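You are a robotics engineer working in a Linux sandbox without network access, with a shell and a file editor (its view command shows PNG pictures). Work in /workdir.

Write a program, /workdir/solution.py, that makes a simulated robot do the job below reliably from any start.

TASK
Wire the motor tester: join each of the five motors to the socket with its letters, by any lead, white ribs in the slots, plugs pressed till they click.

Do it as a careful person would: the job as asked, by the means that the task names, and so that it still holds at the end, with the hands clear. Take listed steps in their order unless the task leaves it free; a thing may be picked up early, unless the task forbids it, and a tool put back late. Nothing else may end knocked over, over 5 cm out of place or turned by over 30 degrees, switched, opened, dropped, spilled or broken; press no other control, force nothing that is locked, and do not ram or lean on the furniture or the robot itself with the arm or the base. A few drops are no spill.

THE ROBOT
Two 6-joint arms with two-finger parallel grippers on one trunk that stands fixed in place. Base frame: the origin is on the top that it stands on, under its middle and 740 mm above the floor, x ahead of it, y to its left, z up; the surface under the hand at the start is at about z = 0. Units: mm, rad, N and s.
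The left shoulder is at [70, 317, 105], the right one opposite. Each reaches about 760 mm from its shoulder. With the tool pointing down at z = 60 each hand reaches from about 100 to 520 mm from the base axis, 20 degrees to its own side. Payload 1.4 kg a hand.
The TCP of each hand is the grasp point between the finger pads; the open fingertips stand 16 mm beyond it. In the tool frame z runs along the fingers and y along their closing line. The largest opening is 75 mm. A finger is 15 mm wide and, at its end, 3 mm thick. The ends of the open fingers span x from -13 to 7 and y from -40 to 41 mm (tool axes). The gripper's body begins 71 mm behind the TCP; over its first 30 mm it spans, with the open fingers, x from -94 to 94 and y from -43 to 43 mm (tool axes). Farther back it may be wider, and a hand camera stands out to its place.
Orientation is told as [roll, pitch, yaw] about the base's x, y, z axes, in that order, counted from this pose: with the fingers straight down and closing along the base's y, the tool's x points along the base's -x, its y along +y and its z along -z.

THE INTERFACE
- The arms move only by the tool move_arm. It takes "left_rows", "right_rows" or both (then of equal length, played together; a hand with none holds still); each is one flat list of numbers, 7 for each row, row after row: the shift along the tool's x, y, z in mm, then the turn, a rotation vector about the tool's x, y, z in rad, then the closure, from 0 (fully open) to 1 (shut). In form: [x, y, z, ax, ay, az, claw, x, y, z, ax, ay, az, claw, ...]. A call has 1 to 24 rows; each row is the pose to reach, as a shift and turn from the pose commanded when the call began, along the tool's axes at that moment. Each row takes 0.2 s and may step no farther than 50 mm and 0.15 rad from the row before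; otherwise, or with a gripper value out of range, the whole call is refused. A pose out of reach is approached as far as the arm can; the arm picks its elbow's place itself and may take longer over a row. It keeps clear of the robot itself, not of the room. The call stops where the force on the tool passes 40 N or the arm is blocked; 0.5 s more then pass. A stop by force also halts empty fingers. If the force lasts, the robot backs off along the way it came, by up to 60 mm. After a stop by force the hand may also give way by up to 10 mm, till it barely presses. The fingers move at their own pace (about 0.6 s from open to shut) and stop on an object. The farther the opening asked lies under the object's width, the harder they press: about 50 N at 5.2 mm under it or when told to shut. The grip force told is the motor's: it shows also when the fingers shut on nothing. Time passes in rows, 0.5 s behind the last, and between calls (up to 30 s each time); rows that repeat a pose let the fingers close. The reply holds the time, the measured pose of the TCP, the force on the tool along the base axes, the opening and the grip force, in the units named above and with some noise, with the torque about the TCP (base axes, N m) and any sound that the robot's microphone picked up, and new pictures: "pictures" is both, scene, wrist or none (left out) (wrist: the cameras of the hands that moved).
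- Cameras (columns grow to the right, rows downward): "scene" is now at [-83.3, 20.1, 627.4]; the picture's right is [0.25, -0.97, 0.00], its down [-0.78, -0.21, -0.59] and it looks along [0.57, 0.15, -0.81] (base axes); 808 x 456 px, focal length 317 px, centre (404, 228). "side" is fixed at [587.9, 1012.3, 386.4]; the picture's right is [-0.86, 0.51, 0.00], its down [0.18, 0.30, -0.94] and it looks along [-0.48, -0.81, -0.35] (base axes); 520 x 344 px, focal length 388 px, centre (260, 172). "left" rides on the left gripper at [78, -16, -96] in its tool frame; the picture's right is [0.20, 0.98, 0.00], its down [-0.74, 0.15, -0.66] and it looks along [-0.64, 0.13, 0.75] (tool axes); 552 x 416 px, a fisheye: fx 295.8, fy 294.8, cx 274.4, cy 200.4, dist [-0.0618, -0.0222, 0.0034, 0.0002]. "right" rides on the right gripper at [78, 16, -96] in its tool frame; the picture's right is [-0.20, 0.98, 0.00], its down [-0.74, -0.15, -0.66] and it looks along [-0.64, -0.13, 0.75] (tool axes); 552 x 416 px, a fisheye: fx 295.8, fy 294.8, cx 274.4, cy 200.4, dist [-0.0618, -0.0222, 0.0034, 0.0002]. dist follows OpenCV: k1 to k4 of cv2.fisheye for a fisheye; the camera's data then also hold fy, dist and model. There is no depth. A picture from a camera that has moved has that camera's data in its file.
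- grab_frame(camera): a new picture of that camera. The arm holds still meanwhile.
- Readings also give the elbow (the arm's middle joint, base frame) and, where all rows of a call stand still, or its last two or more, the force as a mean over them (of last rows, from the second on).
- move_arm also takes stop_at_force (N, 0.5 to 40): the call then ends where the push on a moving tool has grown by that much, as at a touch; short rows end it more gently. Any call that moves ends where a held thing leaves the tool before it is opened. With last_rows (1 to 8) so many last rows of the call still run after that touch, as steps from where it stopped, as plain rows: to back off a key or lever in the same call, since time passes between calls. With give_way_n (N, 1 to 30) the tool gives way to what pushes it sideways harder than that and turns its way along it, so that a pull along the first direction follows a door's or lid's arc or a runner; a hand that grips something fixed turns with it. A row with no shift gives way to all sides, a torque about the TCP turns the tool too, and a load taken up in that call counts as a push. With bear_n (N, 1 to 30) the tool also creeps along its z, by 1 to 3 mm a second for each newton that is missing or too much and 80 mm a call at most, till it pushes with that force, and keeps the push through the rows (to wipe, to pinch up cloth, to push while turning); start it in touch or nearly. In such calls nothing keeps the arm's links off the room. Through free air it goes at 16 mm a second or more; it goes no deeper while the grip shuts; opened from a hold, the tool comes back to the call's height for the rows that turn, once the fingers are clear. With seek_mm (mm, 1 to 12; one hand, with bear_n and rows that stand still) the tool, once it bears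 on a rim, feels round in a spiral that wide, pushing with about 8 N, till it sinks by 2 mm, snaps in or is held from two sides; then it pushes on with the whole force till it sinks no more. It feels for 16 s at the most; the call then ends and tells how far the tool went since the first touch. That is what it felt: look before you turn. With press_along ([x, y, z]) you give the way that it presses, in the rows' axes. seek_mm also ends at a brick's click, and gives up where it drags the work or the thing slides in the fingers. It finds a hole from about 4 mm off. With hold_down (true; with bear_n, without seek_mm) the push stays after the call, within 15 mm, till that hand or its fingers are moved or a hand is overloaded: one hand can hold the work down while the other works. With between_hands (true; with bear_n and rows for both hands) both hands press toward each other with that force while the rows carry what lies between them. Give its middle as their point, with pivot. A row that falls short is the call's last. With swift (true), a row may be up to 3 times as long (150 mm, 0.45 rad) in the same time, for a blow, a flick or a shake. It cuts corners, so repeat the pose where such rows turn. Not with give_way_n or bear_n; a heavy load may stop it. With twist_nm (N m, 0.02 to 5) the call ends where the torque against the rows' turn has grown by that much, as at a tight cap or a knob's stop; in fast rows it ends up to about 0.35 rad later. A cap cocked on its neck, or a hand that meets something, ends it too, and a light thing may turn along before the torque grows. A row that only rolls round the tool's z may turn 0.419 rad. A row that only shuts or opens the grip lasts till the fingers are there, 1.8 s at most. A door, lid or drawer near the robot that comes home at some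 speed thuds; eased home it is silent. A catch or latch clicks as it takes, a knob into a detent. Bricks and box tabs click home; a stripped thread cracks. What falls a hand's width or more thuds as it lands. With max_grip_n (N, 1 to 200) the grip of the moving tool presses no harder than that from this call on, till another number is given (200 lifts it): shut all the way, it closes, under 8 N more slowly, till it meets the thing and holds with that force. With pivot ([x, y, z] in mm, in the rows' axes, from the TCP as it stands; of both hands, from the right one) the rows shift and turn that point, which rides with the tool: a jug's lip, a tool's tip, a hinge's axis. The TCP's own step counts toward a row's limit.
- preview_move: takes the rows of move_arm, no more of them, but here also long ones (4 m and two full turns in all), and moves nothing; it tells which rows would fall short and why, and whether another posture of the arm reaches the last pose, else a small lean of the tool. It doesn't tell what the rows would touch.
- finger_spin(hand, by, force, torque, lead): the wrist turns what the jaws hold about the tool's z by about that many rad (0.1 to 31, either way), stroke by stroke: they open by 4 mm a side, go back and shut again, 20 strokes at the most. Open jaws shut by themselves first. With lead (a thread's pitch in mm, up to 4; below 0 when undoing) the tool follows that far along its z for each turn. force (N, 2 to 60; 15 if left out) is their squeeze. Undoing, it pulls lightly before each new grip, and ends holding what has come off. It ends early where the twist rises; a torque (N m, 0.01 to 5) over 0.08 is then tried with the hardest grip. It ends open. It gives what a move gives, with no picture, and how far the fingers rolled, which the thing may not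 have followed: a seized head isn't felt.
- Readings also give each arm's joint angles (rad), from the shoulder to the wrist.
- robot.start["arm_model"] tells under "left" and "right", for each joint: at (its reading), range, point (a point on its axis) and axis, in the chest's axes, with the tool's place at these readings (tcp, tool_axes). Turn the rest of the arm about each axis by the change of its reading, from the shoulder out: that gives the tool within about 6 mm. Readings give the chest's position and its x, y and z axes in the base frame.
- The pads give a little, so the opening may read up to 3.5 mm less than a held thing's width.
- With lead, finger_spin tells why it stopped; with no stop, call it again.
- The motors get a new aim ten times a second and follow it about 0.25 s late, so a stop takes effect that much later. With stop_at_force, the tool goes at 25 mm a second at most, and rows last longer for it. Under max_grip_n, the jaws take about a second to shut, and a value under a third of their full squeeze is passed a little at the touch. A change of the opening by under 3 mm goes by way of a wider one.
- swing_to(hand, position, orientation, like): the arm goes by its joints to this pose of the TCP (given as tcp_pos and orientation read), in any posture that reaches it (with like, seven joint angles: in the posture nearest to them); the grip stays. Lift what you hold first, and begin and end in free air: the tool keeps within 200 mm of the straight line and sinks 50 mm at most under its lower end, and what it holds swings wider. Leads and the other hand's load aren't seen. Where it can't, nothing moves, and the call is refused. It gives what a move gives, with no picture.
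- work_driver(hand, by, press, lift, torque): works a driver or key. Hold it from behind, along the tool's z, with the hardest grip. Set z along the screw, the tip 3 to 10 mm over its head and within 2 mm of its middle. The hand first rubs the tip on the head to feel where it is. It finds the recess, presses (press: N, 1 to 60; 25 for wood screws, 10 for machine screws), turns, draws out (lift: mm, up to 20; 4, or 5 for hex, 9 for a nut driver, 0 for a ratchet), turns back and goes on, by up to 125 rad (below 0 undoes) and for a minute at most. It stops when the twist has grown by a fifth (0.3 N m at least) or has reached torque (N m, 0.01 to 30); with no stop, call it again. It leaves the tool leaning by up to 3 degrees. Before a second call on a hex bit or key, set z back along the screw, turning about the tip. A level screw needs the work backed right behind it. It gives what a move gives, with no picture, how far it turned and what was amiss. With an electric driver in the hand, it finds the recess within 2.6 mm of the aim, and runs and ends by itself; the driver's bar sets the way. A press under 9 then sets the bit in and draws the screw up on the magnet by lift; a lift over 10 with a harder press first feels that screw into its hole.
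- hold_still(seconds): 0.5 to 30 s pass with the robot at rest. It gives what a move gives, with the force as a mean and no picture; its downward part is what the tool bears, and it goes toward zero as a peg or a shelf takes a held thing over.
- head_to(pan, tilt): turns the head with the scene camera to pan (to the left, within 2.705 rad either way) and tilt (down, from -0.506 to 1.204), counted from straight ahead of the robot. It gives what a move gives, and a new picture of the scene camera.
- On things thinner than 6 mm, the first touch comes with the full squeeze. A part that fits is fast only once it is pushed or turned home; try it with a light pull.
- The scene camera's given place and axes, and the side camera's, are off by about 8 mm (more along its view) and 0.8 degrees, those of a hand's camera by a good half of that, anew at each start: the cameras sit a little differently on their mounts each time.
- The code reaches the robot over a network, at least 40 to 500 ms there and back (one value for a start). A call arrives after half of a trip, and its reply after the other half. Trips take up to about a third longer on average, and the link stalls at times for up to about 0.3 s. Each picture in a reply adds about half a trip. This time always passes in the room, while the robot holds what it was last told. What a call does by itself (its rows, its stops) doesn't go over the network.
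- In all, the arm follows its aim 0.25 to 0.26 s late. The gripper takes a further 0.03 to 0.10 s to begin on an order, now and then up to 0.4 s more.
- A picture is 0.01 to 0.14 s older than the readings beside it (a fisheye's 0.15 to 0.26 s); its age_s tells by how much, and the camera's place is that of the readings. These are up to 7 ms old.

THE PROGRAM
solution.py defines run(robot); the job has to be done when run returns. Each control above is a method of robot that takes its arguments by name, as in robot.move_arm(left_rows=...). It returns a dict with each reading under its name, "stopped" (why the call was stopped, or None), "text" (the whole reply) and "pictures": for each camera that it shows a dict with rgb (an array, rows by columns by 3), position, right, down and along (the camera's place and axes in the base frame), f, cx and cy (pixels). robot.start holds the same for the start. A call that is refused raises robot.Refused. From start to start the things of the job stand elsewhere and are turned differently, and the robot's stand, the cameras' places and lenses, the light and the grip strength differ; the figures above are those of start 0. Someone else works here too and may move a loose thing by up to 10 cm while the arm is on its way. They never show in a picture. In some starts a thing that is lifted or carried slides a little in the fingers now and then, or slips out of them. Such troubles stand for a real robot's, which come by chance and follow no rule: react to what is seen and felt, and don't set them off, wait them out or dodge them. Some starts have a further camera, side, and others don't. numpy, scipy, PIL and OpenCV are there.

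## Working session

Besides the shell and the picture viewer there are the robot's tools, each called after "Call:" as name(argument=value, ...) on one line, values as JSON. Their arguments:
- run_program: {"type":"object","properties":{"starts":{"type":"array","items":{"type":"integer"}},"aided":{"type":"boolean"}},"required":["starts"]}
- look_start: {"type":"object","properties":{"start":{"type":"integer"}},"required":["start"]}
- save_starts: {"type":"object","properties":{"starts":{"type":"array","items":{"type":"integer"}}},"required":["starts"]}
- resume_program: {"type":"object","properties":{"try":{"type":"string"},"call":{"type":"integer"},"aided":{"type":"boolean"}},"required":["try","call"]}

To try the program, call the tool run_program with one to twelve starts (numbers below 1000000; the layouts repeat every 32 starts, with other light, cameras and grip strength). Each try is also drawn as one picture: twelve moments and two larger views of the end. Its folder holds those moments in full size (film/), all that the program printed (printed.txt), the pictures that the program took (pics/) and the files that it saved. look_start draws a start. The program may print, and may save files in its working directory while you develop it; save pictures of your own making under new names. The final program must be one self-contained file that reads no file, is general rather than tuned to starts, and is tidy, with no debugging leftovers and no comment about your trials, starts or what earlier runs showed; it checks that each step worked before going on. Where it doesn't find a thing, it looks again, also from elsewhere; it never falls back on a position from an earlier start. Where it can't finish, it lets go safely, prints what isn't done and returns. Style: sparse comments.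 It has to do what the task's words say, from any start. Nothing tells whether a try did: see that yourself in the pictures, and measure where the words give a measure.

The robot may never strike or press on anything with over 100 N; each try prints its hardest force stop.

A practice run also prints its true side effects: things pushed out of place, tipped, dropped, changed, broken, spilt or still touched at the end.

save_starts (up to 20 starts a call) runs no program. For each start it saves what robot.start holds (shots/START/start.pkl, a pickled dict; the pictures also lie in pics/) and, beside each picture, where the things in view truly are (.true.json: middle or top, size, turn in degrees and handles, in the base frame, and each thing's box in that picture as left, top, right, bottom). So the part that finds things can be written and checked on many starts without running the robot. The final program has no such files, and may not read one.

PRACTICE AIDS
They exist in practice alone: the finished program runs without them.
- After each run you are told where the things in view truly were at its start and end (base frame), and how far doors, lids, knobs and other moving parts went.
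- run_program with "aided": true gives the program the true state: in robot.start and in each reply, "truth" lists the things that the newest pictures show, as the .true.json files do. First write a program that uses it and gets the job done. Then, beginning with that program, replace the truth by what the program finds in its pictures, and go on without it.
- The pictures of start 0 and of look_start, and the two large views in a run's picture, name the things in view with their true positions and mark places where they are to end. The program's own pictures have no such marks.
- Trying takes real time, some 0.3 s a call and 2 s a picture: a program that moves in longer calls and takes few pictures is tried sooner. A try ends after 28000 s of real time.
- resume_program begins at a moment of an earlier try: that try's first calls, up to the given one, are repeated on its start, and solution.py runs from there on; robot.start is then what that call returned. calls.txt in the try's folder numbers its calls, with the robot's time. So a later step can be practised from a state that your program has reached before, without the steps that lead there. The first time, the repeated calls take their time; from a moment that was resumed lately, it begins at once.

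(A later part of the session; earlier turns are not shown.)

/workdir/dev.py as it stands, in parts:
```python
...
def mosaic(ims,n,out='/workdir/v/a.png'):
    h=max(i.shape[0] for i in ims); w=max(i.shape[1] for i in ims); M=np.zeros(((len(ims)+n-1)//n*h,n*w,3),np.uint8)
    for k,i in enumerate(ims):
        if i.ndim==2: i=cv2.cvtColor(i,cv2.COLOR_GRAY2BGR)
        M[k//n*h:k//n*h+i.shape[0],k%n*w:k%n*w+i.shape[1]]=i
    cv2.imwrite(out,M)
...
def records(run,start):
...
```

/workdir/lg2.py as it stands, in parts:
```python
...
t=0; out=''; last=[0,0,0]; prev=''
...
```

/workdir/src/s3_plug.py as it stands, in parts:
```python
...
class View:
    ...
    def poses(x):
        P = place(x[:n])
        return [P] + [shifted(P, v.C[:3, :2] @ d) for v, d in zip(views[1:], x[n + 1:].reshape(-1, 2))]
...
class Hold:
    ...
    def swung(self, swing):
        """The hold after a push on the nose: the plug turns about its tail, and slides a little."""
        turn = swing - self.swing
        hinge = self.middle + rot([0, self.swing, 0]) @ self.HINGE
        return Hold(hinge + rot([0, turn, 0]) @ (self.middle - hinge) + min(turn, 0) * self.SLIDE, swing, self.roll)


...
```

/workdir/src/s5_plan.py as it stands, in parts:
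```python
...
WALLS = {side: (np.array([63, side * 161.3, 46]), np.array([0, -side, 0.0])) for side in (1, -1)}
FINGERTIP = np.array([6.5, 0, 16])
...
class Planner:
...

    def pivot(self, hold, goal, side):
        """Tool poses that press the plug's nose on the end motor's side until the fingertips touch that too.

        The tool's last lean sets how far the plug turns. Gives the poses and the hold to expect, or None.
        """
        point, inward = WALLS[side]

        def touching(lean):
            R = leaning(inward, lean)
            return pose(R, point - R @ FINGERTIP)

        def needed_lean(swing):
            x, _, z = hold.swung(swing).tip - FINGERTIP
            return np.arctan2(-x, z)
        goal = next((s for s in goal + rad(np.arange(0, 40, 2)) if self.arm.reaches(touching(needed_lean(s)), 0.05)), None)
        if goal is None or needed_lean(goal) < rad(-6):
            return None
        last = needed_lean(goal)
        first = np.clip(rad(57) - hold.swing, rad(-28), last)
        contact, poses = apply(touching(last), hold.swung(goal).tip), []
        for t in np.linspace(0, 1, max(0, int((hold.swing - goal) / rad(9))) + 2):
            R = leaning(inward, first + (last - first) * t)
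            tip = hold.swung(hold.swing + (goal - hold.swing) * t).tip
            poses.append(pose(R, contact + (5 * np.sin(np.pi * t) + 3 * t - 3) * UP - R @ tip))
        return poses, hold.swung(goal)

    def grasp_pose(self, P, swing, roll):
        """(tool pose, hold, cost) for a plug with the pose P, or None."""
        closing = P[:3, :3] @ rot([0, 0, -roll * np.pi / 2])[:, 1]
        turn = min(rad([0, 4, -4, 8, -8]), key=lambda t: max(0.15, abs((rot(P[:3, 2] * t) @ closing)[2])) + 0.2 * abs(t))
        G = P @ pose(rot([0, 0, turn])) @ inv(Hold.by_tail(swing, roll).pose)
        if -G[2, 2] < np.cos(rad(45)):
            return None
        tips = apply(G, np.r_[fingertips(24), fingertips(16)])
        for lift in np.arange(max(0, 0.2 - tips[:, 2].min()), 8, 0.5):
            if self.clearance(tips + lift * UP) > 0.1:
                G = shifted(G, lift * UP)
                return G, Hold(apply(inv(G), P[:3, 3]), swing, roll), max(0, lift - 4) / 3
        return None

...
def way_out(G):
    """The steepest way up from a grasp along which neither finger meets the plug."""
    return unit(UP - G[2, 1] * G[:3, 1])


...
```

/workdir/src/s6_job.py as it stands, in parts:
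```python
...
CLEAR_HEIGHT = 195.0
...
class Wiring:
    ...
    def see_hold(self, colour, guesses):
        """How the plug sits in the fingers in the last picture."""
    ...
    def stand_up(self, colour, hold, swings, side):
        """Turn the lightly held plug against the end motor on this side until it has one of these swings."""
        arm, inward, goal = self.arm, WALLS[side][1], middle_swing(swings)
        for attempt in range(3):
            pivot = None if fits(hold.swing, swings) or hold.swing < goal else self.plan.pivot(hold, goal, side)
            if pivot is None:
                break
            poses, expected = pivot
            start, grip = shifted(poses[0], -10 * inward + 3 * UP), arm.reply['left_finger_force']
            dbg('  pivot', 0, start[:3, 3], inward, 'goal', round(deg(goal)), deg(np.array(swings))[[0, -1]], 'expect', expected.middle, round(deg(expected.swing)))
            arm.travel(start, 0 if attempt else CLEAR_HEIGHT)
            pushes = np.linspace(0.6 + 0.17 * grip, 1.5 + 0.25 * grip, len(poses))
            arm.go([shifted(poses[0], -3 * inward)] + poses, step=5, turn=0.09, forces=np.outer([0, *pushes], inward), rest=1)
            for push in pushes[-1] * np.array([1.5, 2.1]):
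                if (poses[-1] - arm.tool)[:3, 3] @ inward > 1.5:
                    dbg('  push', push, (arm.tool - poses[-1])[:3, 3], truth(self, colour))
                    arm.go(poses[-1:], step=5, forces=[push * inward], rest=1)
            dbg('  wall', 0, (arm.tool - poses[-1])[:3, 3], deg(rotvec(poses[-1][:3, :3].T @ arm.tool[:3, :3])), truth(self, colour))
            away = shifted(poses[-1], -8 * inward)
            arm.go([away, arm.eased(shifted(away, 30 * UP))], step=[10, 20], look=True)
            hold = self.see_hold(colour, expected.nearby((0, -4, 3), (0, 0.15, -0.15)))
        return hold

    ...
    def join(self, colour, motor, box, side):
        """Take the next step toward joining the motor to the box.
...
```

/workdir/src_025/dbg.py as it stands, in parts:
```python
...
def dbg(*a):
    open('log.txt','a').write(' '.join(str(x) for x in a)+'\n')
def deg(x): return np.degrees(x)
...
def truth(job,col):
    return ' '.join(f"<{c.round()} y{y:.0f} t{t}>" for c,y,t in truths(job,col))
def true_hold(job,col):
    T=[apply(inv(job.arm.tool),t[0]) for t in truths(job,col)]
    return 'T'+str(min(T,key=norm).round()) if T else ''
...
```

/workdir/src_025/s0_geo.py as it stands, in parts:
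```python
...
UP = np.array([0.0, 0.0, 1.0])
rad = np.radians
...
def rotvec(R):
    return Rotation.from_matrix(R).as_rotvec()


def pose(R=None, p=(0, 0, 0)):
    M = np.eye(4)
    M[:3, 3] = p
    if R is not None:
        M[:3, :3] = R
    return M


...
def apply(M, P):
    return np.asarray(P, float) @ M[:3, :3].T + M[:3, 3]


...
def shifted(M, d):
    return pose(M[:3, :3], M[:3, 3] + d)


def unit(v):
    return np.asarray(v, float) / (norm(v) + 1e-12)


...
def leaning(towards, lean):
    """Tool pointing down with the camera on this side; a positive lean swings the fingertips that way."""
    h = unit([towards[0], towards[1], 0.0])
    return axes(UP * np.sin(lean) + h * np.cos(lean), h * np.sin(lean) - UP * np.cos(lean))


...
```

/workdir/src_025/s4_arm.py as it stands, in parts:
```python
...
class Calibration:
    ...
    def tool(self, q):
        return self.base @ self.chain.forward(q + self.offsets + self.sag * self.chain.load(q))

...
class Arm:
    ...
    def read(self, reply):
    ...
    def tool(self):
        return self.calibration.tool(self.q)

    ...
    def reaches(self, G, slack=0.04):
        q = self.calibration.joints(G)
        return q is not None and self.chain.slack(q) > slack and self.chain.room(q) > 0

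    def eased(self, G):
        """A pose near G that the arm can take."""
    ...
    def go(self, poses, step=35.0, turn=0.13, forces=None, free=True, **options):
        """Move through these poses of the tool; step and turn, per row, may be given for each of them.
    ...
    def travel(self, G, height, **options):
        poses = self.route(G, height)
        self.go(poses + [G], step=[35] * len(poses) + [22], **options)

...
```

Call:
run_program(starts=[0,1,2,3,5,8,9,10,14,17,27,30], aided=true)

```text
start 0: the program ran to its end; ended at 96 s after 31 calls; force stops 0; side effects: rig green lead b is still touched; picture: runs/026_start0/film.png
truly, at the start (base frame, mm): red-plugged lead middle [182.0, 601.0, 3.0]; red lead plug middle [186.0, 494.0, 6.0], turned 14.0 degrees; red lead plug middle [229.0, 504.0, 6.0], turned 14.0 degrees; blue-plugged lead middle [299.0, 609.0, 3.0]; blue lead plug middle [278.0, 503.0, 6.0], turned 0.0 degrees; blue lead plug middle [322.0, 503.0, 6.0], turned 0.0 degrees; green-plugged lead middle [399.0, 597.0, 3.0]; green lead plug middle [386.0, 489.0, 6.0], turned 5.0 degrees; green lead plug middle [430.0, 493.0, 6.0], turned 5.0 degrees; yellow-plugged lead middle [126.0, 26.0, 3.0]; yellow lead plug middle [103.0, 132.0, 6.0], turned -179.0 degrees; yellow lead plug middle [147.0, 132.0, 6.0], turned -179.0 degrees; orange-plugged lead middle [343.0, -84.0, 3.0]; orange lead plug middle [336.0, 24.0, 6.0], turned 172.0 degrees; orange lead plug middle [380.0, 18.0, 6.0], turned 172.0 degrees; ring gear middle [290.0, -265.0, 14.0], turned -90.0 degrees
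truly, at the end (base frame, mm): red-plugged lead middle [182.0, 601.0, 3.0]; red lead plug middle [186.0, 494.0, 6.0], turned 14.0 degrees; red lead plug middle [229.0, 504.0, 6.0], turned 14.0 degrees; blue-plugged lead middle [299.0, 609.0, 3.0]; blue lead plug middle [278.0, 503.0, 6.0], turned 0.0 degrees; blue lead plug middle [322.0, 503.0, 6.0], turned 0.0 degrees; green-plugged lead middle [423.0, 408.0, 55.0]; green lead plug middle [327.0, 475.0, 9.0], turned -156.0 degrees; green lead plug middle [340.0, 408.0, 90.0], turned -90.0 degrees; yellow-plugged lead middle [126.0, 26.0, 3.0]; yellow lead plug middle [103.0, 132.0, 6.0], turned -179.0 degrees; yellow lead plug middle [147.0, 132.0, 6.0], turned -179.0 degrees; orange-plugged lead middle [343.0, -84.0, 3.0]; orange lead plug middle [336.0, 24.0, 6.0], turned 172.0 degrees; orange lead plug middle [380.0, 18.0, 6.0], turned 172.0 degrees; ring gear middle [290.0, -265.0, 14.0], turned -90.0 degrees
green 12

start 1: the program ran to its end; ended at 102 s after 29 calls; force stops 0; side effects: rig blue lead b is still touched; picture: runs/026_start1/film.png
truly, at the start (base frame, mm): red-plugged lead middle [229.0, 604.0, 3.0]; red lead plug middle [185.0, 516.0, 6.0], turned -32.0 degrees; red lead plug middle [223.0, 493.0, 6.0], turned -32.0 degrees; blue-plugged lead middle [281.0, 654.0, 3.0]; blue lead plug middle [251.0, 550.0, 6.0], turned -5.0 degrees; blue lead plug middle [294.0, 546.0, 6.0], turned -5.0 degrees; green-plugged lead middle [385.0, 628.0, 3.0]; green lead plug middle [360.0, 523.0, 6.0], turned -2.0 degrees; green lead plug middle [404.0, 522.0, 6.0], turned -2.0 degrees; yellow-plugged lead middle [135.0, 48.0, 3.0]; yellow lead plug middle [85.0, 144.0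, 6.0], turned -164.0 degrees; yellow lead plug middle [127.0, 156.0, 6.0], turned -164.0 degrees; orange-plugged lead middle [297.0, -102.0, 3.0]; orange lead plug middle [317.0, 5.0, 6.0], turned 158.0 degrees; orange lead plug middle [358.0, -12.0, 6.0], turned 158.0 degrees; ring gear middle [290.0, -265.0, 14.0], turned -90.0 degrees
truly, at the end (base frame, mm): red-plugged lead middle [228.0, 605.0, 3.0]; red lead plug middle [185.0, 516.0, 6.0], turned -32.0 degrees; red lead plug middle [220.0, 494.0, 6.0], turned -33.0 degrees; blue-plugged lead middle [374.0, 448.0, 42.0]; blue lead plug middle [249.0, 504.0, 9.0], turned -105.0 degrees; blue lead plug middle [350.0, 411.0, 80.0], turned -90.0 degrees; green-plugged lead middle [385.0, 628.0, 3.0]; green lead plug middle [360.0, 523.0, 6.0], turned -2.0 degrees; green lead plug middle [404.0, 522.0, 6.0], turned -2.0 degrees; yellow-plugged lead middle [135.0, 48.0, 3.0]; yellow lead plug middle [85.0, 144.0, 6.0], turned -164.0 degrees; yellow lead plug middle [127.0, 156.0, 6.0], turned -164.0 degrees; orange-plugged lead middle [297.0, -102.0, 3.0]; orange lead plug middle [317.0, 5.0, 6.0], turned 158.0 degrees; orange lead plug middle [358.0, -12.0, 6.0], turned 158.0 degrees; ring gear middle [290.0, -265.0, 14.0], turned -90.0 degrees
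blue 3

start 2: the program ran to its end; ended at 90 s after 30 calls; force stops 0; side effects: rig blue lead b is still touched; picture: runs/026_start2/film.png
truly, at the start (base frame, mm): red-plugged lead middle [256.0, 494.0, 3.0]; red lead plug middle [187.0, 412.0, 6.0], turned -29.0 degrees; red lead plug middle [225.0, 391.0, 6.0], turned -29.0 degrees; blue-plugged lead middle [337.0, 539.0, 3.0]; blue lead plug middle [275.0, 450.0, 6.0], turned -28.0 degrees; blue lead plug middle [315.0, 434.0, 6.0], turned -22.0 degrees; green-plugged lead middle [497.0, 502.0, 3.0]; green lead plug middle [438.0, 411.0, 6.0], turned -22.0 degrees; green lead plug middle [478.0, 395.0, 6.0], turned -22.0 degrees; yellow-plugged lead middle [188.0, -124.0, 3.0]; yellow lead plug middle [122.0, -38.0, 6.0], turned -154.0 degrees; yellow lead plug middle [161.0, -19.0, 6.0], turned -154.0 degrees; orange-plugged lead middle [340.0, -168.0, 3.0]; orange lead plug middle [276.0, -81.0, 6.0], turned -155.0 degrees; orange lead plug middle [316.0, -62.0, 6.0], turned -155.0 degrees; ring gear middle [290.0, -365.0, 14.0], turned -90.0 degrees
truly, at the end (base frame, mm): red-plugged lead middle [254.0, 495.0, 3.0]; red lead plug middle [187.0, 412.0, 6.0], turned -29.0 degrees; red lead plug middle [224.0, 391.0, 6.0], turned -22.0 degrees; blue-plugged lead middle [389.0, 347.0, 42.0]; blue lead plug middle [290.0, 452.0, 9.0], turned 48.0 degrees; blue lead plug middle [340.0, 307.0, 90.0], turned -89.0 degrees; green-plugged lead middle [500.0, 503.0, 3.0]; green lead plug middle [462.0, 408.0, 6.0], turned -8.0 degrees; green lead plug middle [479.0, 395.0, 6.0], turned -21.0 degrees; yellow-plugged lead middle [188.0, -124.0, 3.0]; yellow lead plug middle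 [122.0, -38.0, 6.0], turned -154.0 degrees; yellow lead plug middle [161.0, -19.0, 6.0], turned -154.0 degrees; orange-plugged lead middle [340.0, -168.0, 3.0]; orange lead plug middle [276.0, -81.0, 6.0], turned -155.0 degrees; orange lead plug middle [316.0, -62.0, 6.0], turned -155.0 degrees; ring gear middle [290.0, -365.0, 14.0], turned -90.0 degrees
blue 7

start 3: the program ran to its end; ended at 87 s after 29 calls; force stops 0; side effects: rig yellow lead b is still touched; picture: runs/026_start3/film.png
truly, at the start (base frame, mm): red-plugged lead middle [138.0, 647.0, 3.0]; red lead plug middle [126.0, 540.0, 6.0], turned 6.0 degrees; red lead plug middle [170.0, 544.0, 6.0], turned 6.0 degrees; blue-plugged lead middle [167.0, 588.0, 12.0]; blue lead plug middle [127.0, 489.0, 6.0], turned -4.0 degrees; blue lead plug middle [171.0, 486.0, 6.0], turned -4.0 degrees; green-plugged lead middle [309.0, 613.0, 3.0]; green lead plug middle [339.0, 509.0, 6.0], turned 28.0 degrees; green lead plug middle [378.0, 529.0, 6.0], turned 28.0 degrees; yellow-plugged lead middle [68.0, -59.0, 3.0]; yellow lead plug middle [62.0, 49.0, 6.0], turned 172.0 degrees; yellow lead plug middle [105.0, 43.0, 6.0], turned 172.0 degrees; orange-plugged lead middle [386.0, -90.0, 3.0]; orange lead plug middle [317.0, -7.0, 6.0], turned -152.0 degrees; orange lead plug middle [356.0, 14.0, 6.0], turned -152.0 degrees; wiring chart middle [542.0, 284.0, 133.0], turned -94.0 degrees
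truly, at the end (base frame, mm): red-plugged lead middle [138.0, 647.0, 3.0]; red lead plug middle [126.0, 540.0, 6.0], turned 6.0 degrees; red lead plug middle [170.0, 544.0, 6.0], turned 6.0 degrees; blue-plugged lead middle [167.0, 588.0, 12.0]; blue lead plug middle [127.0, 489.0, 6.0], turned -4.0 degrees; blue lead plug middle [171.0, 486.0, 6.0], turned -4.0 degrees; green-plugged lead middle [309.0, 613.0, 3.0]; green lead plug middle [339.0, 509.0, 6.0], turned 28.0 degrees; green lead plug middle [378.0, 529.0, 6.0], turned 28.0 degrees; yellow-plugged lead middle [270.0, 110.0, 44.0]; yellow lead plug middle [330.0, 20.0, 9.0], turned -122.0 degrees; yellow lead plug middle [288.0, 125.0, 93.0], turned -90.0 degrees; orange-plugged lead middle [386.0, -90.0, 3.0]; orange lead plug middle [317.0, -7.0, 6.0], turned -152.0 degrees; orange lead plug middle [356.0, 14.0, 6.0], turned -152.0 degrees; ring gear middle [240.0, -265.0, 14.0], turned -90.0 degrees
yellow 3

start 5: the program ran to its end; ended at 114 s after 37 calls; force stops 0; side effects: rig yellow lead b is still touched; picture: runs/026_start5/film.png
truly, at the start (base frame, mm): red-plugged lead middle [48.0, 638.0, 3.0]; red lead plug middle [85.0, 536.0, 6.0], turned 32.0 degrees; red lead plug middle [122.0, 560.0, 6.0], turned 32.0 degrees; blue-plugged lead middle [198.0, 654.0, 3.0]; blue lead plug middle [179.0, 548.0, 6.0], turned 2.0 degrees; blue lead plug middle [223.0, 549.0, 6.0], turned 2.0 degrees; green-plugged lead middle [362.0, 684.0, 3.0]; green lead plug middle [323.0, 582.0, 6.0], turned -10.0 degrees; green lead plug middle [366.0, 575.0, 6.0], turned -10.0 degrees; yellow-plugged lead middle [96.0, 71.0, 3.0]; yellow lead plug middle [58.0, 172.0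, 6.0], turned -171.0 degrees; yellow lead plug middle [101.0, 179.0, 6.0], turned -171.0 degrees; orange-plugged lead middle [244.0, -13.0, 3.0]; orange lead plug middle [216.0, 92.0, 6.0], turned -177.0 degrees; orange lead plug middle [260.0, 94.0, 6.0], turned -177.0 degrees; wiring chart middle [546.0, 229.0, 133.0], turned -89.0 degrees
truly, at the end (base frame, mm): red-plugged lead middle [48.0, 638.0, 3.0]; red lead plug middle [85.0, 536.0, 6.0], turned 32.0 degrees; red lead plug middle [122.0, 560.0, 6.0], turned 32.0 degrees; blue-plugged lead middle [198.0, 654.0, 3.0]; blue lead plug middle [179.0, 548.0, 6.0], turned 2.0 degrees; blue lead plug middle [223.0, 549.0, 6.0], turned 2.0 degrees; green-plugged lead middle [362.0, 684.0, 3.0]; green lead plug middle [323.0, 582.0, 6.0], turned -10.0 degrees; green lead plug middle [366.0, 575.0, 6.0], turned -10.0 degrees; yellow-plugged lead middle [361.0, 160.0, 43.0]; yellow lead plug middle [277.0, 60.0, 8.0], turned 46.0 degrees; yellow lead plug middle [293.0, 177.0, 88.0], turned -91.0 degrees; orange-plugged lead middle [244.0, -13.0, 3.0]; orange lead plug middle [216.0, 92.0, 6.0], turned -178.0 degrees; orange lead plug middle [260.0, 94.0, 6.0], turned -177.0 degrees; ring gear middle [240.0, -215.0, 14.0], turned -90.0 degrees
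yellow 7

start 8: the program ran to its end; ended at 90 s after 30 calls; force stops 0; side effects: rig orange lead b is still touched; picture: runs/026_start8/film.png
truly, at the start (base frame, mm): red-plugged lead middle [156.0, 587.0, 3.0]; red lead plug middle [138.0, 480.0, 6.0], turned 2.0 degrees; red lead plug middle [182.0, 482.0, 6.0], turned 2.0 degrees; blue-plugged lead middle [333.0, 633.0, 4.0]; blue lead plug middle [278.0, 539.0, 6.0], turned -17.0 degrees; blue lead plug middle [320.0, 526.0, 6.0], turned -18.0 degrees; green-plugged lead middle [379.0, 616.0, 4.0]; green lead plug middle [373.0, 510.0, 6.0], turned 8.0 degrees; green lead plug middle [416.0, 512.0, 6.0], turned 10.0 degrees; yellow-plugged lead middle [120.0, 39.0, 3.0]; yellow lead plug middle [73.0, 136.0, 6.0], turned -166.0 degrees; yellow lead plug middle [116.0, 147.0, 6.0], turned -166.0 degrees; orange-plugged lead middle [330.0, -71.0, 3.0]; orange lead plug middle [309.0, 35.0, 6.0], turned 180.0 degrees; orange lead plug middle [353.0, 34.0, 6.0], turned 180.0 degrees; ring gear middle [290.0, -265.0, 14.0], turned -90.0 degrees
truly, at the end (base frame, mm): red-plugged lead middle [156.0, 587.0, 3.0]; red lead plug middle [138.0, 480.0, 6.0], turned 2.0 degrees; red lead plug middle [182.0, 482.0, 6.0], turned 2.0 degrees; blue-plugged lead middle [333.0, 633.0, 4.0]; blue lead plug middle [278.0, 539.0, 6.0], turned -17.0 degrees; blue lead plug middle [320.0, 526.0, 6.0], turned -18.0 degrees; green-plugged lead middle [379.0, 616.0, 4.0]; green lead plug middle [373.0, 510.0, 6.0], turned 8.0 degrees; green lead plug middle [416.0, 512.0, 6.0], turned 10.0 degrees; yellow-plugged lead middle [120.0, 39.0, 3.0]; yellow lead plug middle [73.0, 136.0, 6.0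], turned -166.0 degrees; yellow lead plug middle [116.0, 147.0, 6.0], turned -166.0 degrees; orange-plugged lead middle [368.0, 134.0, 60.0]; orange lead plug middle [359.0, 18.0, 11.0], turned -167.0 degrees; orange lead plug middle [343.0, 125.0, 93.0], turned -90.0 degrees; ring gear middle [290.0, -265.0, 14.0], turned -90.0 degrees
orange 12

start 9: the program ran to its end; ended at 93 s after 31 calls; force stops 0; side effects: rig blue lead b is still touched; rig blue lead is still touched; picture: runs/026_start9/film.png
truly, at the start (base frame, mm): red-plugged lead middle [133.0, 528.0, 3.0]; red lead plug middle [77.0, 436.0, 6.0], turned -19.0 degrees; red lead plug middle [118.0, 421.0, 6.0], turned -19.0 degrees; blue-plugged lead middle [223.0, 607.0, 3.0]; blue lead plug middle [244.0, 501.0, 6.0], turned 23.0 degrees; blue lead plug middle [285.0, 518.0, 6.0], turned 23.0 degrees; green-plugged lead middle [392.0, 638.0, 3.0]; green lead plug middle [362.0, 534.0, 6.0], turned -5.0 degrees; green lead plug middle [406.0, 530.0, 6.0], turned -5.0 degrees; yellow-plugged lead middle [103.0, 20.0, 3.0]; yellow lead plug middle [83.0, 127.0, 6.0], turned 179.0 degrees; yellow lead plug middle [127.0, 126.0, 6.0], turned 179.0 degrees; orange-plugged lead middle [379.0, -62.0, 3.0]; orange lead plug middle [364.0, 45.0, 6.0], turned 176.0 degrees; orange lead plug middle [408.0, 42.0, 6.0], turned 176.0 degrees; ring gear middle [290.0, -265.0, 14.0], turned -90.0 degrees
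truly, at the end (base frame, mm): red-plugged lead middle [133.0, 528.0, 3.0]; red lead plug middle [77.0, 436.0, 6.0], turned -19.0 degrees; blue-plugged lead middle [348.0, 452.0, 44.0]; blue lead plug middle [212.0, 510.0, 8.0], turned -142.0 degrees; blue lead plug middle [346.0, 413.0, 86.0], turned -89.0 degrees; green-plugged lead middle [392.0, 638.0, 3.0]; green lead plug middle [362.0, 534.0, 6.0], turned -5.0 degrees; green lead plug middle [406.0, 530.0, 6.0], turned -5.0 degrees; yellow-plugged lead middle [103.0, 20.0, 3.0]; yellow lead plug middle [83.0, 127.0, 6.0], turned 179.0 degrees; yellow lead plug middle [127.0, 126.0, 6.0], turned 179.0 degrees; orange-plugged lead middle [379.0, -62.0, 3.0]; orange lead plug middle [364.0, 45.0, 6.0], turned 176.0 degrees; orange lead plug middle [408.0, 42.0, 6.0], turned 176.0 degrees; ring gear middle [290.0, -265.0, 14.0], turned -90.0 degrees; gear retainer middle [264.0, -395.0, 5.0], turned -45.0 degrees
blue 12

start 10: the program ran to its end; ended at 91 s after 29 calls; force stops 0; side effects: rig orange lead b is still touched; picture: runs/026_start10/film.png
truly, at the start (base frame, mm): red-plugged lead middle [107.0, 504.0, 3.0]; red lead plug middle [106.0, 396.0, 6.0], turned 11.0 degrees; red lead plug middle [149.0, 404.0, 6.0], turned 11.0 degrees; blue-plugged lead middle [233.0, 548.0, 3.0]; blue lead plug middle [266.0, 445.0, 6.0], turned 29.0 degrees; blue lead plug middle [304.0, 467.0, 6.0], turned 29.0 degrees; green-plugged lead middle [399.0, 550.0, 3.0]; green lead plug middle [362.0, 448.0, 6.0], turned -8.0 degrees; green lead plug middle [406.0, 442.0, 6.0], turned -8.0 degrees; yellow-plugged lead middle [72.0, -66.0, 3.0]; yellow lead plug middle [85.0,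 42.0, 6.0], turned 161.0 degrees; yellow lead plug middle [126.0, 28.0, 6.0], turned 161.0 degrees; orange-plugged lead middle [184.0, -118.0, 3.0]; orange lead plug middle [169.0, -11.0, 6.0], turned 176.0 degrees; orange lead plug middle [213.0, -14.0, 6.0], turned 176.0 degrees; ring gear middle [290.0, -315.0, 14.0], turned -90.0 degrees
truly, at the end (base frame, mm): red-plugged lead middle [107.0, 504.0, 3.0]; red lead plug middle [106.0, 396.0, 6.0], turned 11.0 degrees; red lead plug middle [149.0, 404.0, 6.0], turned 11.0 degrees; blue-plugged lead middle [233.0, 548.0, 3.0]; blue lead plug middle [266.0, 445.0, 6.0], turned 29.0 degrees; blue lead plug middle [304.0, 467.0, 6.0], turned 29.0 degrees; green-plugged lead middle [399.0, 550.0, 3.0]; green lead plug middle [362.0, 448.0, 6.0], turned -8.0 degrees; green lead plug middle [406.0, 442.0, 6.0], turned -8.0 degrees; yellow-plugged lead middle [72.0, -66.0, 3.0]; yellow lead plug middle [85.0, 42.0, 6.0], turned 161.0 degrees; yellow lead plug middle [126.0, 28.0, 6.0], turned 161.0 degrees; orange-plugged lead middle [423.0, 58.0, 41.0]; orange lead plug middle [325.0, -14.0, 8.0], turned -74.0 degrees; orange lead plug middle [344.0, 74.0, 88.0], turned -90.0 degrees; ring gear middle [290.0, -315.0, 14.0], turned -90.0 degrees
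orange 3

start 14: the program ran to its end; ended at 96 s after 31 calls; force stops 0; side effects: rig yellow lead b is still touched; picture: runs/026_start14/film.png
truly, at the start (base frame, mm): red-plugged lead middle [111.0, 543.0, 3.0]; red lead plug middle [41.0, 461.0, 6.0], turned -28.0 degrees; red lead plug middle [80.0, 440.0, 6.0], turned -28.0 degrees; blue-plugged lead middle [256.0, 550.0, 4.0]; blue lead plug middle [219.0, 445.0, 6.0], turned -11.0 degrees; blue lead plug middle [249.0, 450.0, 6.0], turned -18.0 degrees; green-plugged lead middle [314.0, 546.0, 4.0]; green lead plug middle [306.0, 442.0, 6.0], turned 9.0 degrees; green lead plug middle [348.0, 441.0, 6.0], turned 9.0 degrees; yellow-plugged lead middle [143.0, -159.0, 3.0]; yellow lead plug middle [122.0, -53.0, 6.0], turned 180.0 degrees; yellow lead plug middle [166.0, -53.0, 6.0], turned 180.0 degrees; orange-plugged lead middle [388.0, -98.0, 3.0]; orange lead plug middle [325.0, -11.0, 6.0], turned -156.0 degrees; orange lead plug middle [365.0, 7.0, 6.0], turned -156.0 degrees; ring gear middle [240.0, -315.0, 14.0], turned -90.0 degrees
truly, at the end (base frame, mm): red-plugged lead middle [111.0, 543.0, 3.0]; red lead plug middle [41.0, 461.0, 6.0], turned -28.0 degrees; red lead plug middle [80.0, 440.0, 6.0], turned -28.0 degrees; blue-plugged lead middle [256.0, 550.0, 4.0]; blue lead plug middle [219.0, 445.0, 6.0], turned -11.0 degrees; blue lead plug middle [249.0, 450.0, 6.0], turned -18.0 degrees; green-plugged lead middle [314.0, 546.0, 4.0]; green lead plug middle [306.0, 442.0, 6.0], turned 9.0 degrees; green lead plug middle [348.0, 441.0, 6.0], turned 9.0 degrees; yellow-plugged lead middle [351.0, 45.0, 40.0]; yellow lead plug middle [240.0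, -28.0, 8.0], turned 24.0 degrees; yellow lead plug middle [293.0, 76.0, 84.0], turned -90.0 degrees; orange-plugged lead middle [389.0, -99.0, 3.0]; orange lead plug middle [330.0, -9.0, 6.0], turned -159.0 degrees; orange lead plug middle [366.0, 8.0, 6.0], turned -157.0 degrees; ring gear middle [240.0, -315.0, 14.0], turned -90.0 degrees
yellow 7

start 17: the program ran to its end; ended at 94 s after 29 calls; force stops 0; side effects: rig green lead b is still touched; rig green lead is still touched; rig green lead b does not stay where it was left; picture: runs/026_start17/film.png
truly, at the start (base frame, mm): red-plugged lead middle [152.0, 538.0, 3.0]; red lead plug middle [75.0, 462.0, 6.0], turned -33.0 degrees; red lead plug middle [112.0, 438.0, 6.0], turned -33.0 degrees; blue-plugged lead middle [261.0, 636.0, 3.0]; blue lead plug middle [274.0, 528.0, 6.0], turned 18.0 degrees; blue lead plug middle [315.0, 542.0, 6.0], turned 18.0 degrees; green-plugged lead middle [395.0, 614.0, 3.0]; green lead plug middle [388.0, 505.0, 6.0], turned 8.0 degrees; green lead plug middle [431.0, 511.0, 6.0], turned 8.0 degrees; yellow-plugged lead middle [95.0, 32.0, 3.0]; yellow lead plug middle [60.0, 135.0, 6.0], turned -173.0 degrees; yellow lead plug middle [103.0, 140.0, 6.0], turned -173.0 degrees; orange-plugged lead middle [405.0, -64.0, 3.0]; orange lead plug middle [321.0, 4.0, 6.0], turned -141.0 degrees; orange lead plug middle [355.0, 32.0, 6.0], turned -141.0 degrees; ring gear middle [290.0, -265.0, 14.0], turned -90.0 degrees
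truly, at the end (base frame, mm): red-plugged lead middle [152.0, 538.0, 3.0]; red lead plug middle [75.0, 462.0, 6.0], turned -33.0 degrees; red lead plug middle [112.0, 438.0, 6.0], turned -33.0 degrees; blue-plugged lead middle [261.0, 636.0, 3.0]; blue lead plug middle [274.0, 528.0, 6.0], turned 18.0 degrees; blue lead plug middle [315.0, 542.0, 6.0], turned 19.0 degrees; green-plugged lead middle [348.0, 446.0, 49.0]; green lead plug middle [214.0, 510.0, 8.0], turned 158.0 degrees; green lead plug middle [347.0, 411.0, 87.0], turned -90.0 degrees; yellow-plugged lead middle [95.0, 32.0, 3.0]; yellow lead plug middle [60.0, 135.0, 6.0], turned -173.0 degrees; yellow lead plug middle [103.0, 140.0, 6.0], turned -173.0 degrees; orange-plugged lead middle [405.0, -64.0, 3.0]; orange lead plug middle [321.0, 4.0, 6.0], turned -141.0 degrees; orange lead plug middle [355.0, 32.0, 6.0], turned -141.0 degrees; ring gear middle [290.0, -265.0, 14.0], turned -90.0 degrees
green 3

start 27: the program ran to its end; ended at 107 s after 36 calls; force stops 0; side effects: rig yellow lead b is still touched; picture: runs/026_start27/film.png
truly, at the start (base frame, mm): red-plugged lead middle [204.0, 602.0, 3.0]; red lead plug middle [158.0, 505.0, 6.0], turned -14.0 degrees; red lead plug middle [200.0, 494.0, 6.0], turned -14.0 degrees; blue-plugged lead middle [295.0, 608.0, 3.0]; blue lead plug middle [261.0, 505.0, 6.0], turned -6.0 degrees; blue lead plug middle [305.0, 500.0, 6.0], turned -6.0 degrees; green-plugged lead middle [397.0, 623.0, 3.0]; green lead plug middle [419.0, 517.0, 6.0], turned 23.0 degrees; green lead plug middle [460.0, 534.0, 6.0], turned 23.0 degrees; yellow-plugged lead middle [113.0, -15.0, 3.0]; yellow lead plug middle [79.0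, 88.0, 6.0], turned -173.0 degrees; yellow lead plug middle [122.0, 93.0, 6.0], turned -173.0 degrees; orange-plugged lead middle [351.0, -62.0, 3.0]; orange lead plug middle [373.0, 44.0, 6.0], turned 157.0 degrees; orange lead plug middle [413.0, 27.0, 6.0], turned 157.0 degrees; ring gear middle [290.0, -265.0, 14.0], turned -90.0 degrees
truly, at the end (base frame, mm): red-plugged lead middle [204.0, 602.0, 3.0]; red lead plug middle [158.0, 505.0, 6.0], turned -14.0 degrees; red lead plug middle [200.0, 494.0, 6.0], turned -14.0 degrees; blue-plugged lead middle [295.0, 608.0, 3.0]; blue lead plug middle [261.0, 505.0, 6.0], turned -6.0 degrees; blue lead plug middle [305.0, 500.0, 6.0], turned -6.0 degrees; green-plugged lead middle [397.0, 623.0, 3.0]; green lead plug middle [419.0, 517.0, 6.0], turned 23.0 degrees; green lead plug middle [460.0, 534.0, 6.0], turned 23.0 degrees; yellow-plugged lead middle [333.0, 131.0, 34.0]; yellow lead plug middle [346.0, 6.0, 10.0], turned -157.0 degrees; yellow lead plug middle [340.0, 127.0, 94.0], turned -90.0 degrees; orange-plugged lead middle [351.0, -62.0, 3.0]; orange lead plug middle [373.0, 44.0, 6.0], turned 158.0 degrees; orange lead plug middle [413.0, 27.0, 6.0], turned 157.0 degrees; ring gear middle [290.0, -265.0, 14.0], turned -90.0 degrees
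yellow 12

start 30: the program ran to its end; ended at 91 s after 30 calls; force stops 0; side effects: rig yellow lead b is still touched; picture: runs/026_start30/film.png
truly, at the start (base frame, mm): red-plugged lead middle [131.0, 580.0, 3.0]; red lead plug middle [98.0, 477.0, 6.0], turned -6.0 degrees; red lead plug middle [142.0, 472.0, 6.0], turned -6.0 degrees; blue-plugged lead middle [197.0, 646.0, 3.0]; blue lead plug middle [218.0, 539.0, 6.0], turned 22.0 degrees; blue lead plug middle [258.0, 556.0, 6.0], turned 22.0 degrees; green-plugged lead middle [360.0, 647.0, 3.0]; green lead plug middle [324.0, 545.0, 6.0], turned -8.0 degrees; green lead plug middle [367.0, 539.0, 6.0], turned -8.0 degrees; yellow-plugged lead middle [115.0, 2.0, 3.0]; yellow lead plug middle [145.0, 107.0, 6.0], turned 152.0 degrees; yellow lead plug middle [184.0, 86.0, 6.0], turned 153.0 degrees; orange-plugged lead middle [322.0, -39.0, 3.0]; orange lead plug middle [319.0, 69.0, 6.0], turned 169.0 degrees; orange lead plug middle [363.0, 61.0, 6.0], turned 169.0 degrees; ring gear middle [290.0, -215.0, 14.0], turned -90.0 degrees
truly, at the end (base frame, mm): red-plugged lead middle [131.0, 580.0, 3.0]; red lead plug middle [98.0, 477.0, 6.0], turned -6.0 degrees; red lead plug middle [142.0, 472.0, 6.0], turned -6.0 degrees; blue-plugged lead middle [197.0, 646.0, 3.0]; blue lead plug middle [218.0, 539.0, 6.0], turned 22.0 degrees; blue lead plug middle [258.0, 556.0, 6.0], turned 22.0 degrees; green-plugged lead middle [360.0, 647.0, 3.0]; green lead plug middle [324.0, 545.0, 6.0], turned -8.0 degrees; green lead plug middle [367.0, 539.0, 6.0], turned -8.0 degrees; yellow-plugged lead middle [390.0, 129.0, 46.0]; yellow lead plug middle [308.0, 12.0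, 8.0], turned 58.0 degrees; yellow lead plug middle [343.0, 177.0, 88.0], turned -90.0 degrees; orange-plugged lead middle [318.0, -40.0, 3.0]; orange lead plug middle [304.0, 69.0, 6.0], turned 171.0 degrees; orange lead plug middle [363.0, 61.0, 6.0], turned 169.0 degrees; ring gear middle [290.0, -215.0, 14.0], turned -90.0 degrees
yellow 7
```

```bash
cd /workdir; for s in 0 1 2 3 5 8 9 10 14 17 27 30; do echo -n "$s: "; python3 lg2.py 026 $s | grep -o 'down.*' | sed 's/ land.*//; s/<[^>]*>//' | cut -c1-170; done; for s in 0 1 2 3 5 8 9 10 14 17 27 30; do echo -n "$s: "; grep land runs/026_start$s/log.txt | python3 -c "
import sys,re
for l in sys.stdin:
    T=re.findall(r'<\[([^\]]*)\] (y\S+ t\d+)>',l); c,r=min(T,key=lambda t:float(t[0].split()[2]))
    print('<'+' '.join(f'{float(a):.0f}' for a in c.split())+' '+r+'>',end=' ')
print()"; done
```

```text
0: down[-0 -0 2]s80 H11,15s80 F10(T12,16) | piv[63 192]g2 + + wall[3 14 -6]-1 t79> H1,28s15 m0.6 F10(T7,18)#5#6
1: down[0 -0 2]s70 H9,17s70 F8(T8,17) | piv[63 193]g2 wall[-4 -2 2]1 t27> H-10,27s6 F6(T-9,26)
2: down[0 0 1]s70 H12,16s70 F11(T11,16) | piv[63 196]g2 + + wall[-4 15 -7]1 t81> H3,26s17 F11(T11,17)
3: down[-1 1 1]s100 H14,9s100 F8(T14,11) | piv[63 -197]g2 + wall[1 -1 -1]180 t91> H-16,28s5 m0.63 F6(T-5,15)#5#6
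5: down[-0 1 2]s70 H11,16s70 F10(T10,16) | piv[63 -195]g2 + + wall[1 -13 -6]179 t75> H3,26s21 m0.67 F10(T7,18)#5#6
8: down[-1 -1 2]s70 H12,16s70 F10(T10,16) | piv[63 -196]g2 + + wall[1 -14 -7]180 t80> H1,26s-4 m0.48 F10(T8,18)#5#6
9: down[1 0 4]s65 H8,19s65 F14(T8,20) | piv[63 193]g2 + + wall[-2 -3 4]0 t29> H-12,28s8 F11(T-8,25)
10: down[-0 0 0]s95 H15,10s95 F3(T11,12) | piv[63 -197]g2 + + wall[2 -8 -4]180 t82> H-1,26s25 m0.24 F4(T3,18)#5#6
14: down[1 -0 1]s80 H15,15s80 F11(T14,15) | piv[63 -196]g2 + + wall[-0 -14 -4]-180 t74> H3,27s24 m0.69 F7(T7,18)#5#6
17: down[-1 1 2]s80 H9,15s80 F6(T10,14) | piv[63 190]g2 wall[0 -1 3]0 t38> H-13,27s14 F5(T-11,22)
27: down[1 -0 2]s70 H11,17s70 F12(T11,17) | piv[63 -195]g2 + + wall[2 -14 -7]180 t81> H-0,27s-3 m0.63 F13(T9,17)#5#6
30: down[0 2 3]s70 H10,17s70 F10(T8,18) | piv[63 -194]g2 + + wall[0 -12 -5]180 t71> H2,27s19 F10(T5,20)
0: <101 171 18 y-103 t67> <67 190 11 y-88 t72> <25 197 7 y-109 t78> <71 202 8 y-96 t72> <31 205 9 y-164 t84> 
1: <6 231 8 y-144 t90> <67 222 8 y-146 t90> <29 227 8 y-147 t90> <84 232 8 y135 t90> <-48 234 9 y-105 t90> 
2: <145 113 9 y-72 t81> <137 135 9 y-66 t80> <134 163 11 y-56 t71> <136 169 9 y-121 t79> <-6 283 9 y48 t89> 
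3: <103 -161 17 y-82 t74> <100 -173 16 y-121 t87> <60 -199 10 y-64 t90> <79 -211 8 y-70 t75> <83 -250 9 y-122 t90> 
5: <129 -159 9 y-91 t80> <130 -175 9 y-101 t80> <115 -196 12 y-124 t67> <85 -233 8 y-105 t90> <30 -260 8 y47 t90> 
8: <55 -196 10 y-71 t90> <46 -211 10 y-70 t89> <16 -222 6 y-68 t90> <66 -227 10 y-54 t90> <62 -252 11 y-167 t69> 
9: <22 220 9 y-178 t85> <55 223 8 y-150 t90> <13 204 8 y-125 t90> <89 205 11 y-137 t73> <-85 240 8 y-142 t90> 
10: <111 -148 14 y-83 t87> <100 -184 14 y155 t95> <40 -220 6 y-77 t90> <56 -220 8 y-103 t90> <28 -234 9 y-73 t90> 
14: <97 -193 11 y-47 t74> <68 -212 8 y-33 t90> <48 -232 10 y-50 t83> <46 -220 9 y-67 t83> <-7 -248 8 y24 t90> 
17: <58 176 15 y-169 t80> <43 235 8 y-137 t90> <11 240 8 y-154 t90> <50 278 8 y169 t90> <-83 240 8 y158 t87> 
27: <49 -195 10 y-74 t90> <48 -221 11 y-69 t83> <37 -247 11 y-59 t83> <64 -256 17 y-43 t89> <49 -264 10 y-157 t95> 
30: <64 -198 10 y-35 t77> <24 -216 8 y-92 t90> <24 -227 8 y-55 t90> <148 -184 8 y118 t90> <11 -308 8 y58 t87> 
```

```bash
cd /workdir && cat > t25.py <<'E'
from dev import *
ims=[]
for s in [int(a) for a in sys.argv[2:]]:
    for d in records(sys.argv[1],s):
        if d['text'].startswith('land'):
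            im=cv2.imread(d['pic']); im=(255*(im/255.)**.75).astype(np.uint8); im=cv2.resize(im,None,fx=.66,fy=.66,interpolation=cv2.INTER_AREA); cv2.putText(im,f"{s} {d['text']}",(4,16),0,.6,(0,0,255),2); ims.append(im)
mosaic(ims,5)
E
python3 t25.py 026 1 9 17
```

```text
(no output)
```

View /workdir/v/a.png

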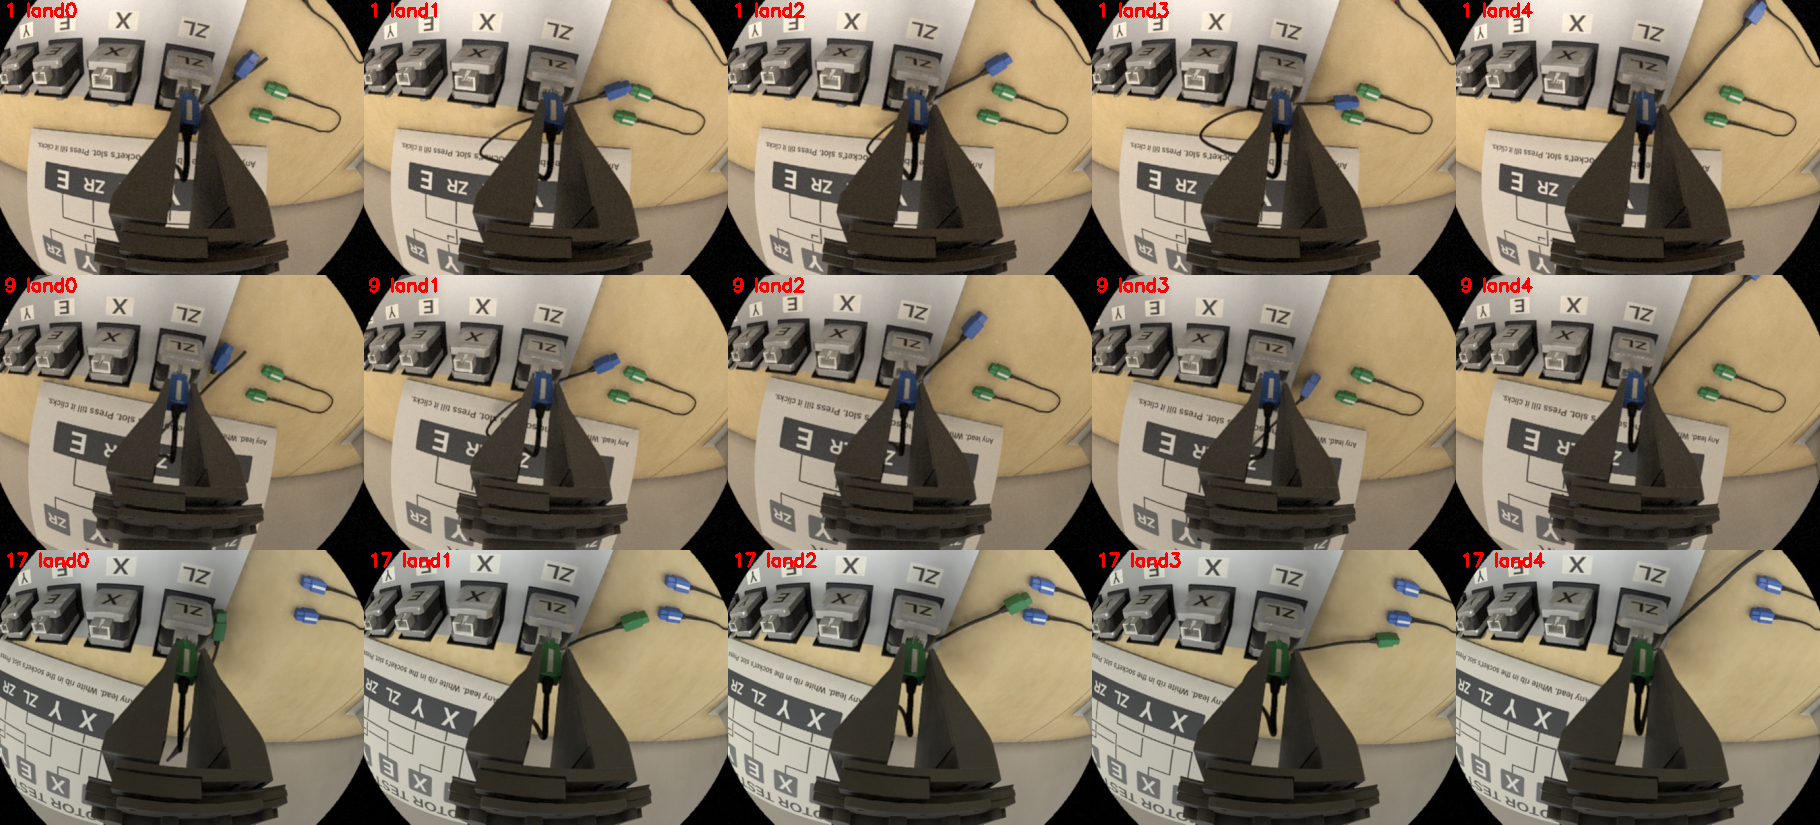

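```bash
cd /workdir
python3 - <<'E'
p='src/s5_plan.py'; s=open(p).read()
a=s.index('    def pivot('); b=s.index('    def grasp_pose(')
s=s[:a]+'''    def pivot(self, hold, goal, side):
        """Tool poses that turn the plug against the end motor's side, and the hold to expect; None if there are none.

        The nose is pushed on the wall till the fingertips touch that too. Then the tool leans over till the swing is right.
        """
        point, inward = WALLS[side]

        def touching(lean):
            R = leaning(inward, lean)
            return pose(R, point + 5 * np.tan(min(lean, 0)) * inward - R @ FINGERTIP)

        def needed_lean(swing):
            x, _, z = hold.swung(swing).tip - FINGERTIP
            return np.arctan2(-x, z)
        goal = next((s for s in goal + rad(np.arange(0, 40, 2)) if self.arm.reaches(touching(needed_lean(s)), 0.05)), None)
        if goal is None or goal > hold.swing:
            return None
        last = needed_lean(goal)
        first = min(np.clip(rad(48) - hold.swing, rad(-28), rad(10)), last)
        stop = touching(first)
        reach = (apply(stop, hold.tip) - point) @ inward
        start = shifted(stop, -max(reach, 0) * (inward + np.tan(max(0, hold.swing + first - rad(8))) * UP) - 2 * UP)
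        start = shifted(start, UP * max(0, 20 - apply(start, hold.tip)[2]))
        return [start] + [touching(lean) for lean in np.linspace(first, last, int((last - first) / 0.2) + 2)], hold.swung(goal)

'''+s[b:]
s=s.replace("""                G = shifted(G, lift * UP)
""","""                G = shifted(G, lift * way_out(G) + lift * G[2, 0] * unit(np.cross(UP, G[:3, 1])) / G[2, 2] * 0)
""") if False else s
open(p,'w').write(s)

p='src/s6_job.py'; s=open(p).read()
a=s.index("            poses, expected = pivot"); b=s.index("            hold = self.see_hold(colour, expected")
s=s[:a]+'''            (start, *poses), expected = pivot
            push = 1 + 0.7 * min(arm.reply['left_finger_force'], 14)
            dbg('  pivot', 0, start[:3, 3], inward, 'goal', round(deg(goal)), deg(np.array(swings))[[0, -1]], 'expect', expected.middle, round(deg(expected.swing)))
            arm.travel(shifted(start, 3 * UP - 10 * inward), 0 if attempt else CLEAR_HEIGHT)
            arm.go([start, poses[0]], step=[5, 8], forces=[inward, push * inward], rest=1)
            dbg('  first', push, (arm.tool - poses[0])[:3, 3], truth(self, colour), true_hold(self, colour))
            if (poses[0] - arm.tool)[:3, 3] @ inward > 3:
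                push *= 1.5
                arm.go(poses[:1], step=8, forces=[push * inward], rest=1)
                dbg('  push', push, (arm.tool - poses[0])[:3, 3], truth(self, colour))
            arm.go(poses[1:], step=12, turn=0.1, forces=[0.8 * push * inward] * len(poses[1:]), rest=1)
            dbg('  wall', 0, (arm.tool - poses[-1])[:3, 3], deg(rotvec(poses[-1][:3, :3].T @ arm.tool[:3, :3])), truth(self, colour))
            away = shifted(poses[-1], -8 * inward)
            arm.go([away, arm.eased(shifted(away, 30 * UP))], step=20, look=True)
'''+s[b:]
open(p,'w').write(s)
E
grep -n "def by_tail" -A5 src/s3_plug.py; grep -n "def grasp_pose" -A16 src/s5_plan.py
```

```text
233:    def by_tail(cls, swing, roll, depth=4.0):
234-        """The hold from which the plug turns upright into the middle of the pads."""
235-        side = np.clip(swing / rad(30), -1, 1)
236-        return cls([0.5 * side - 1, 0, depth] - rot([0, swing, 0]) @ (cls.HINGE * [side, 0, 1]), swing, roll)
237-
238-    def nearby(self, slides=(0, -4, 4), swings=(0,)):
94:    def grasp_pose(self, P, swing, roll):
95-        """(tool pose, hold, cost) for a plug with the pose P, or None."""
96-        closing = P[:3, :3] @ rot([0, 0, -roll * np.pi / 2])[:, 1]
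97-        turn = min(rad([0, 4, -4, 8, -8]), key=lambda t: max(0.15, abs((rot(P[:3, 2] * t) @ closing)[2])) + 0.2 * abs(t))
98-        G = P @ pose(rot([0, 0, turn])) @ inv(Hold.by_tail(swing, roll).pose)
99-        if -G[2, 2] < np.cos(rad(45)):
100-            return None
101-        tips = apply(G, np.r_[fingertips(24), fingertips(16)])
102-        for lift in np.arange(max(0, 0.2 - tips[:, 2].min()), 8, 0.5):
103-            if self.clearance(tips + lift * UP) > 0.1:
104-                G = shifted(G, lift * UP)
105-                return G, Hold(apply(inv(G), P[:3, 3]), swing, roll), max(0, lift - 4) / 3
106-        return None
107-
108-    def grasps(self, P, rolls=range(4)):
109-        """(cost, tool pose, hold) of every way to take the plug. At a small swing the palm would push on its lead."""
110-        found = []
```

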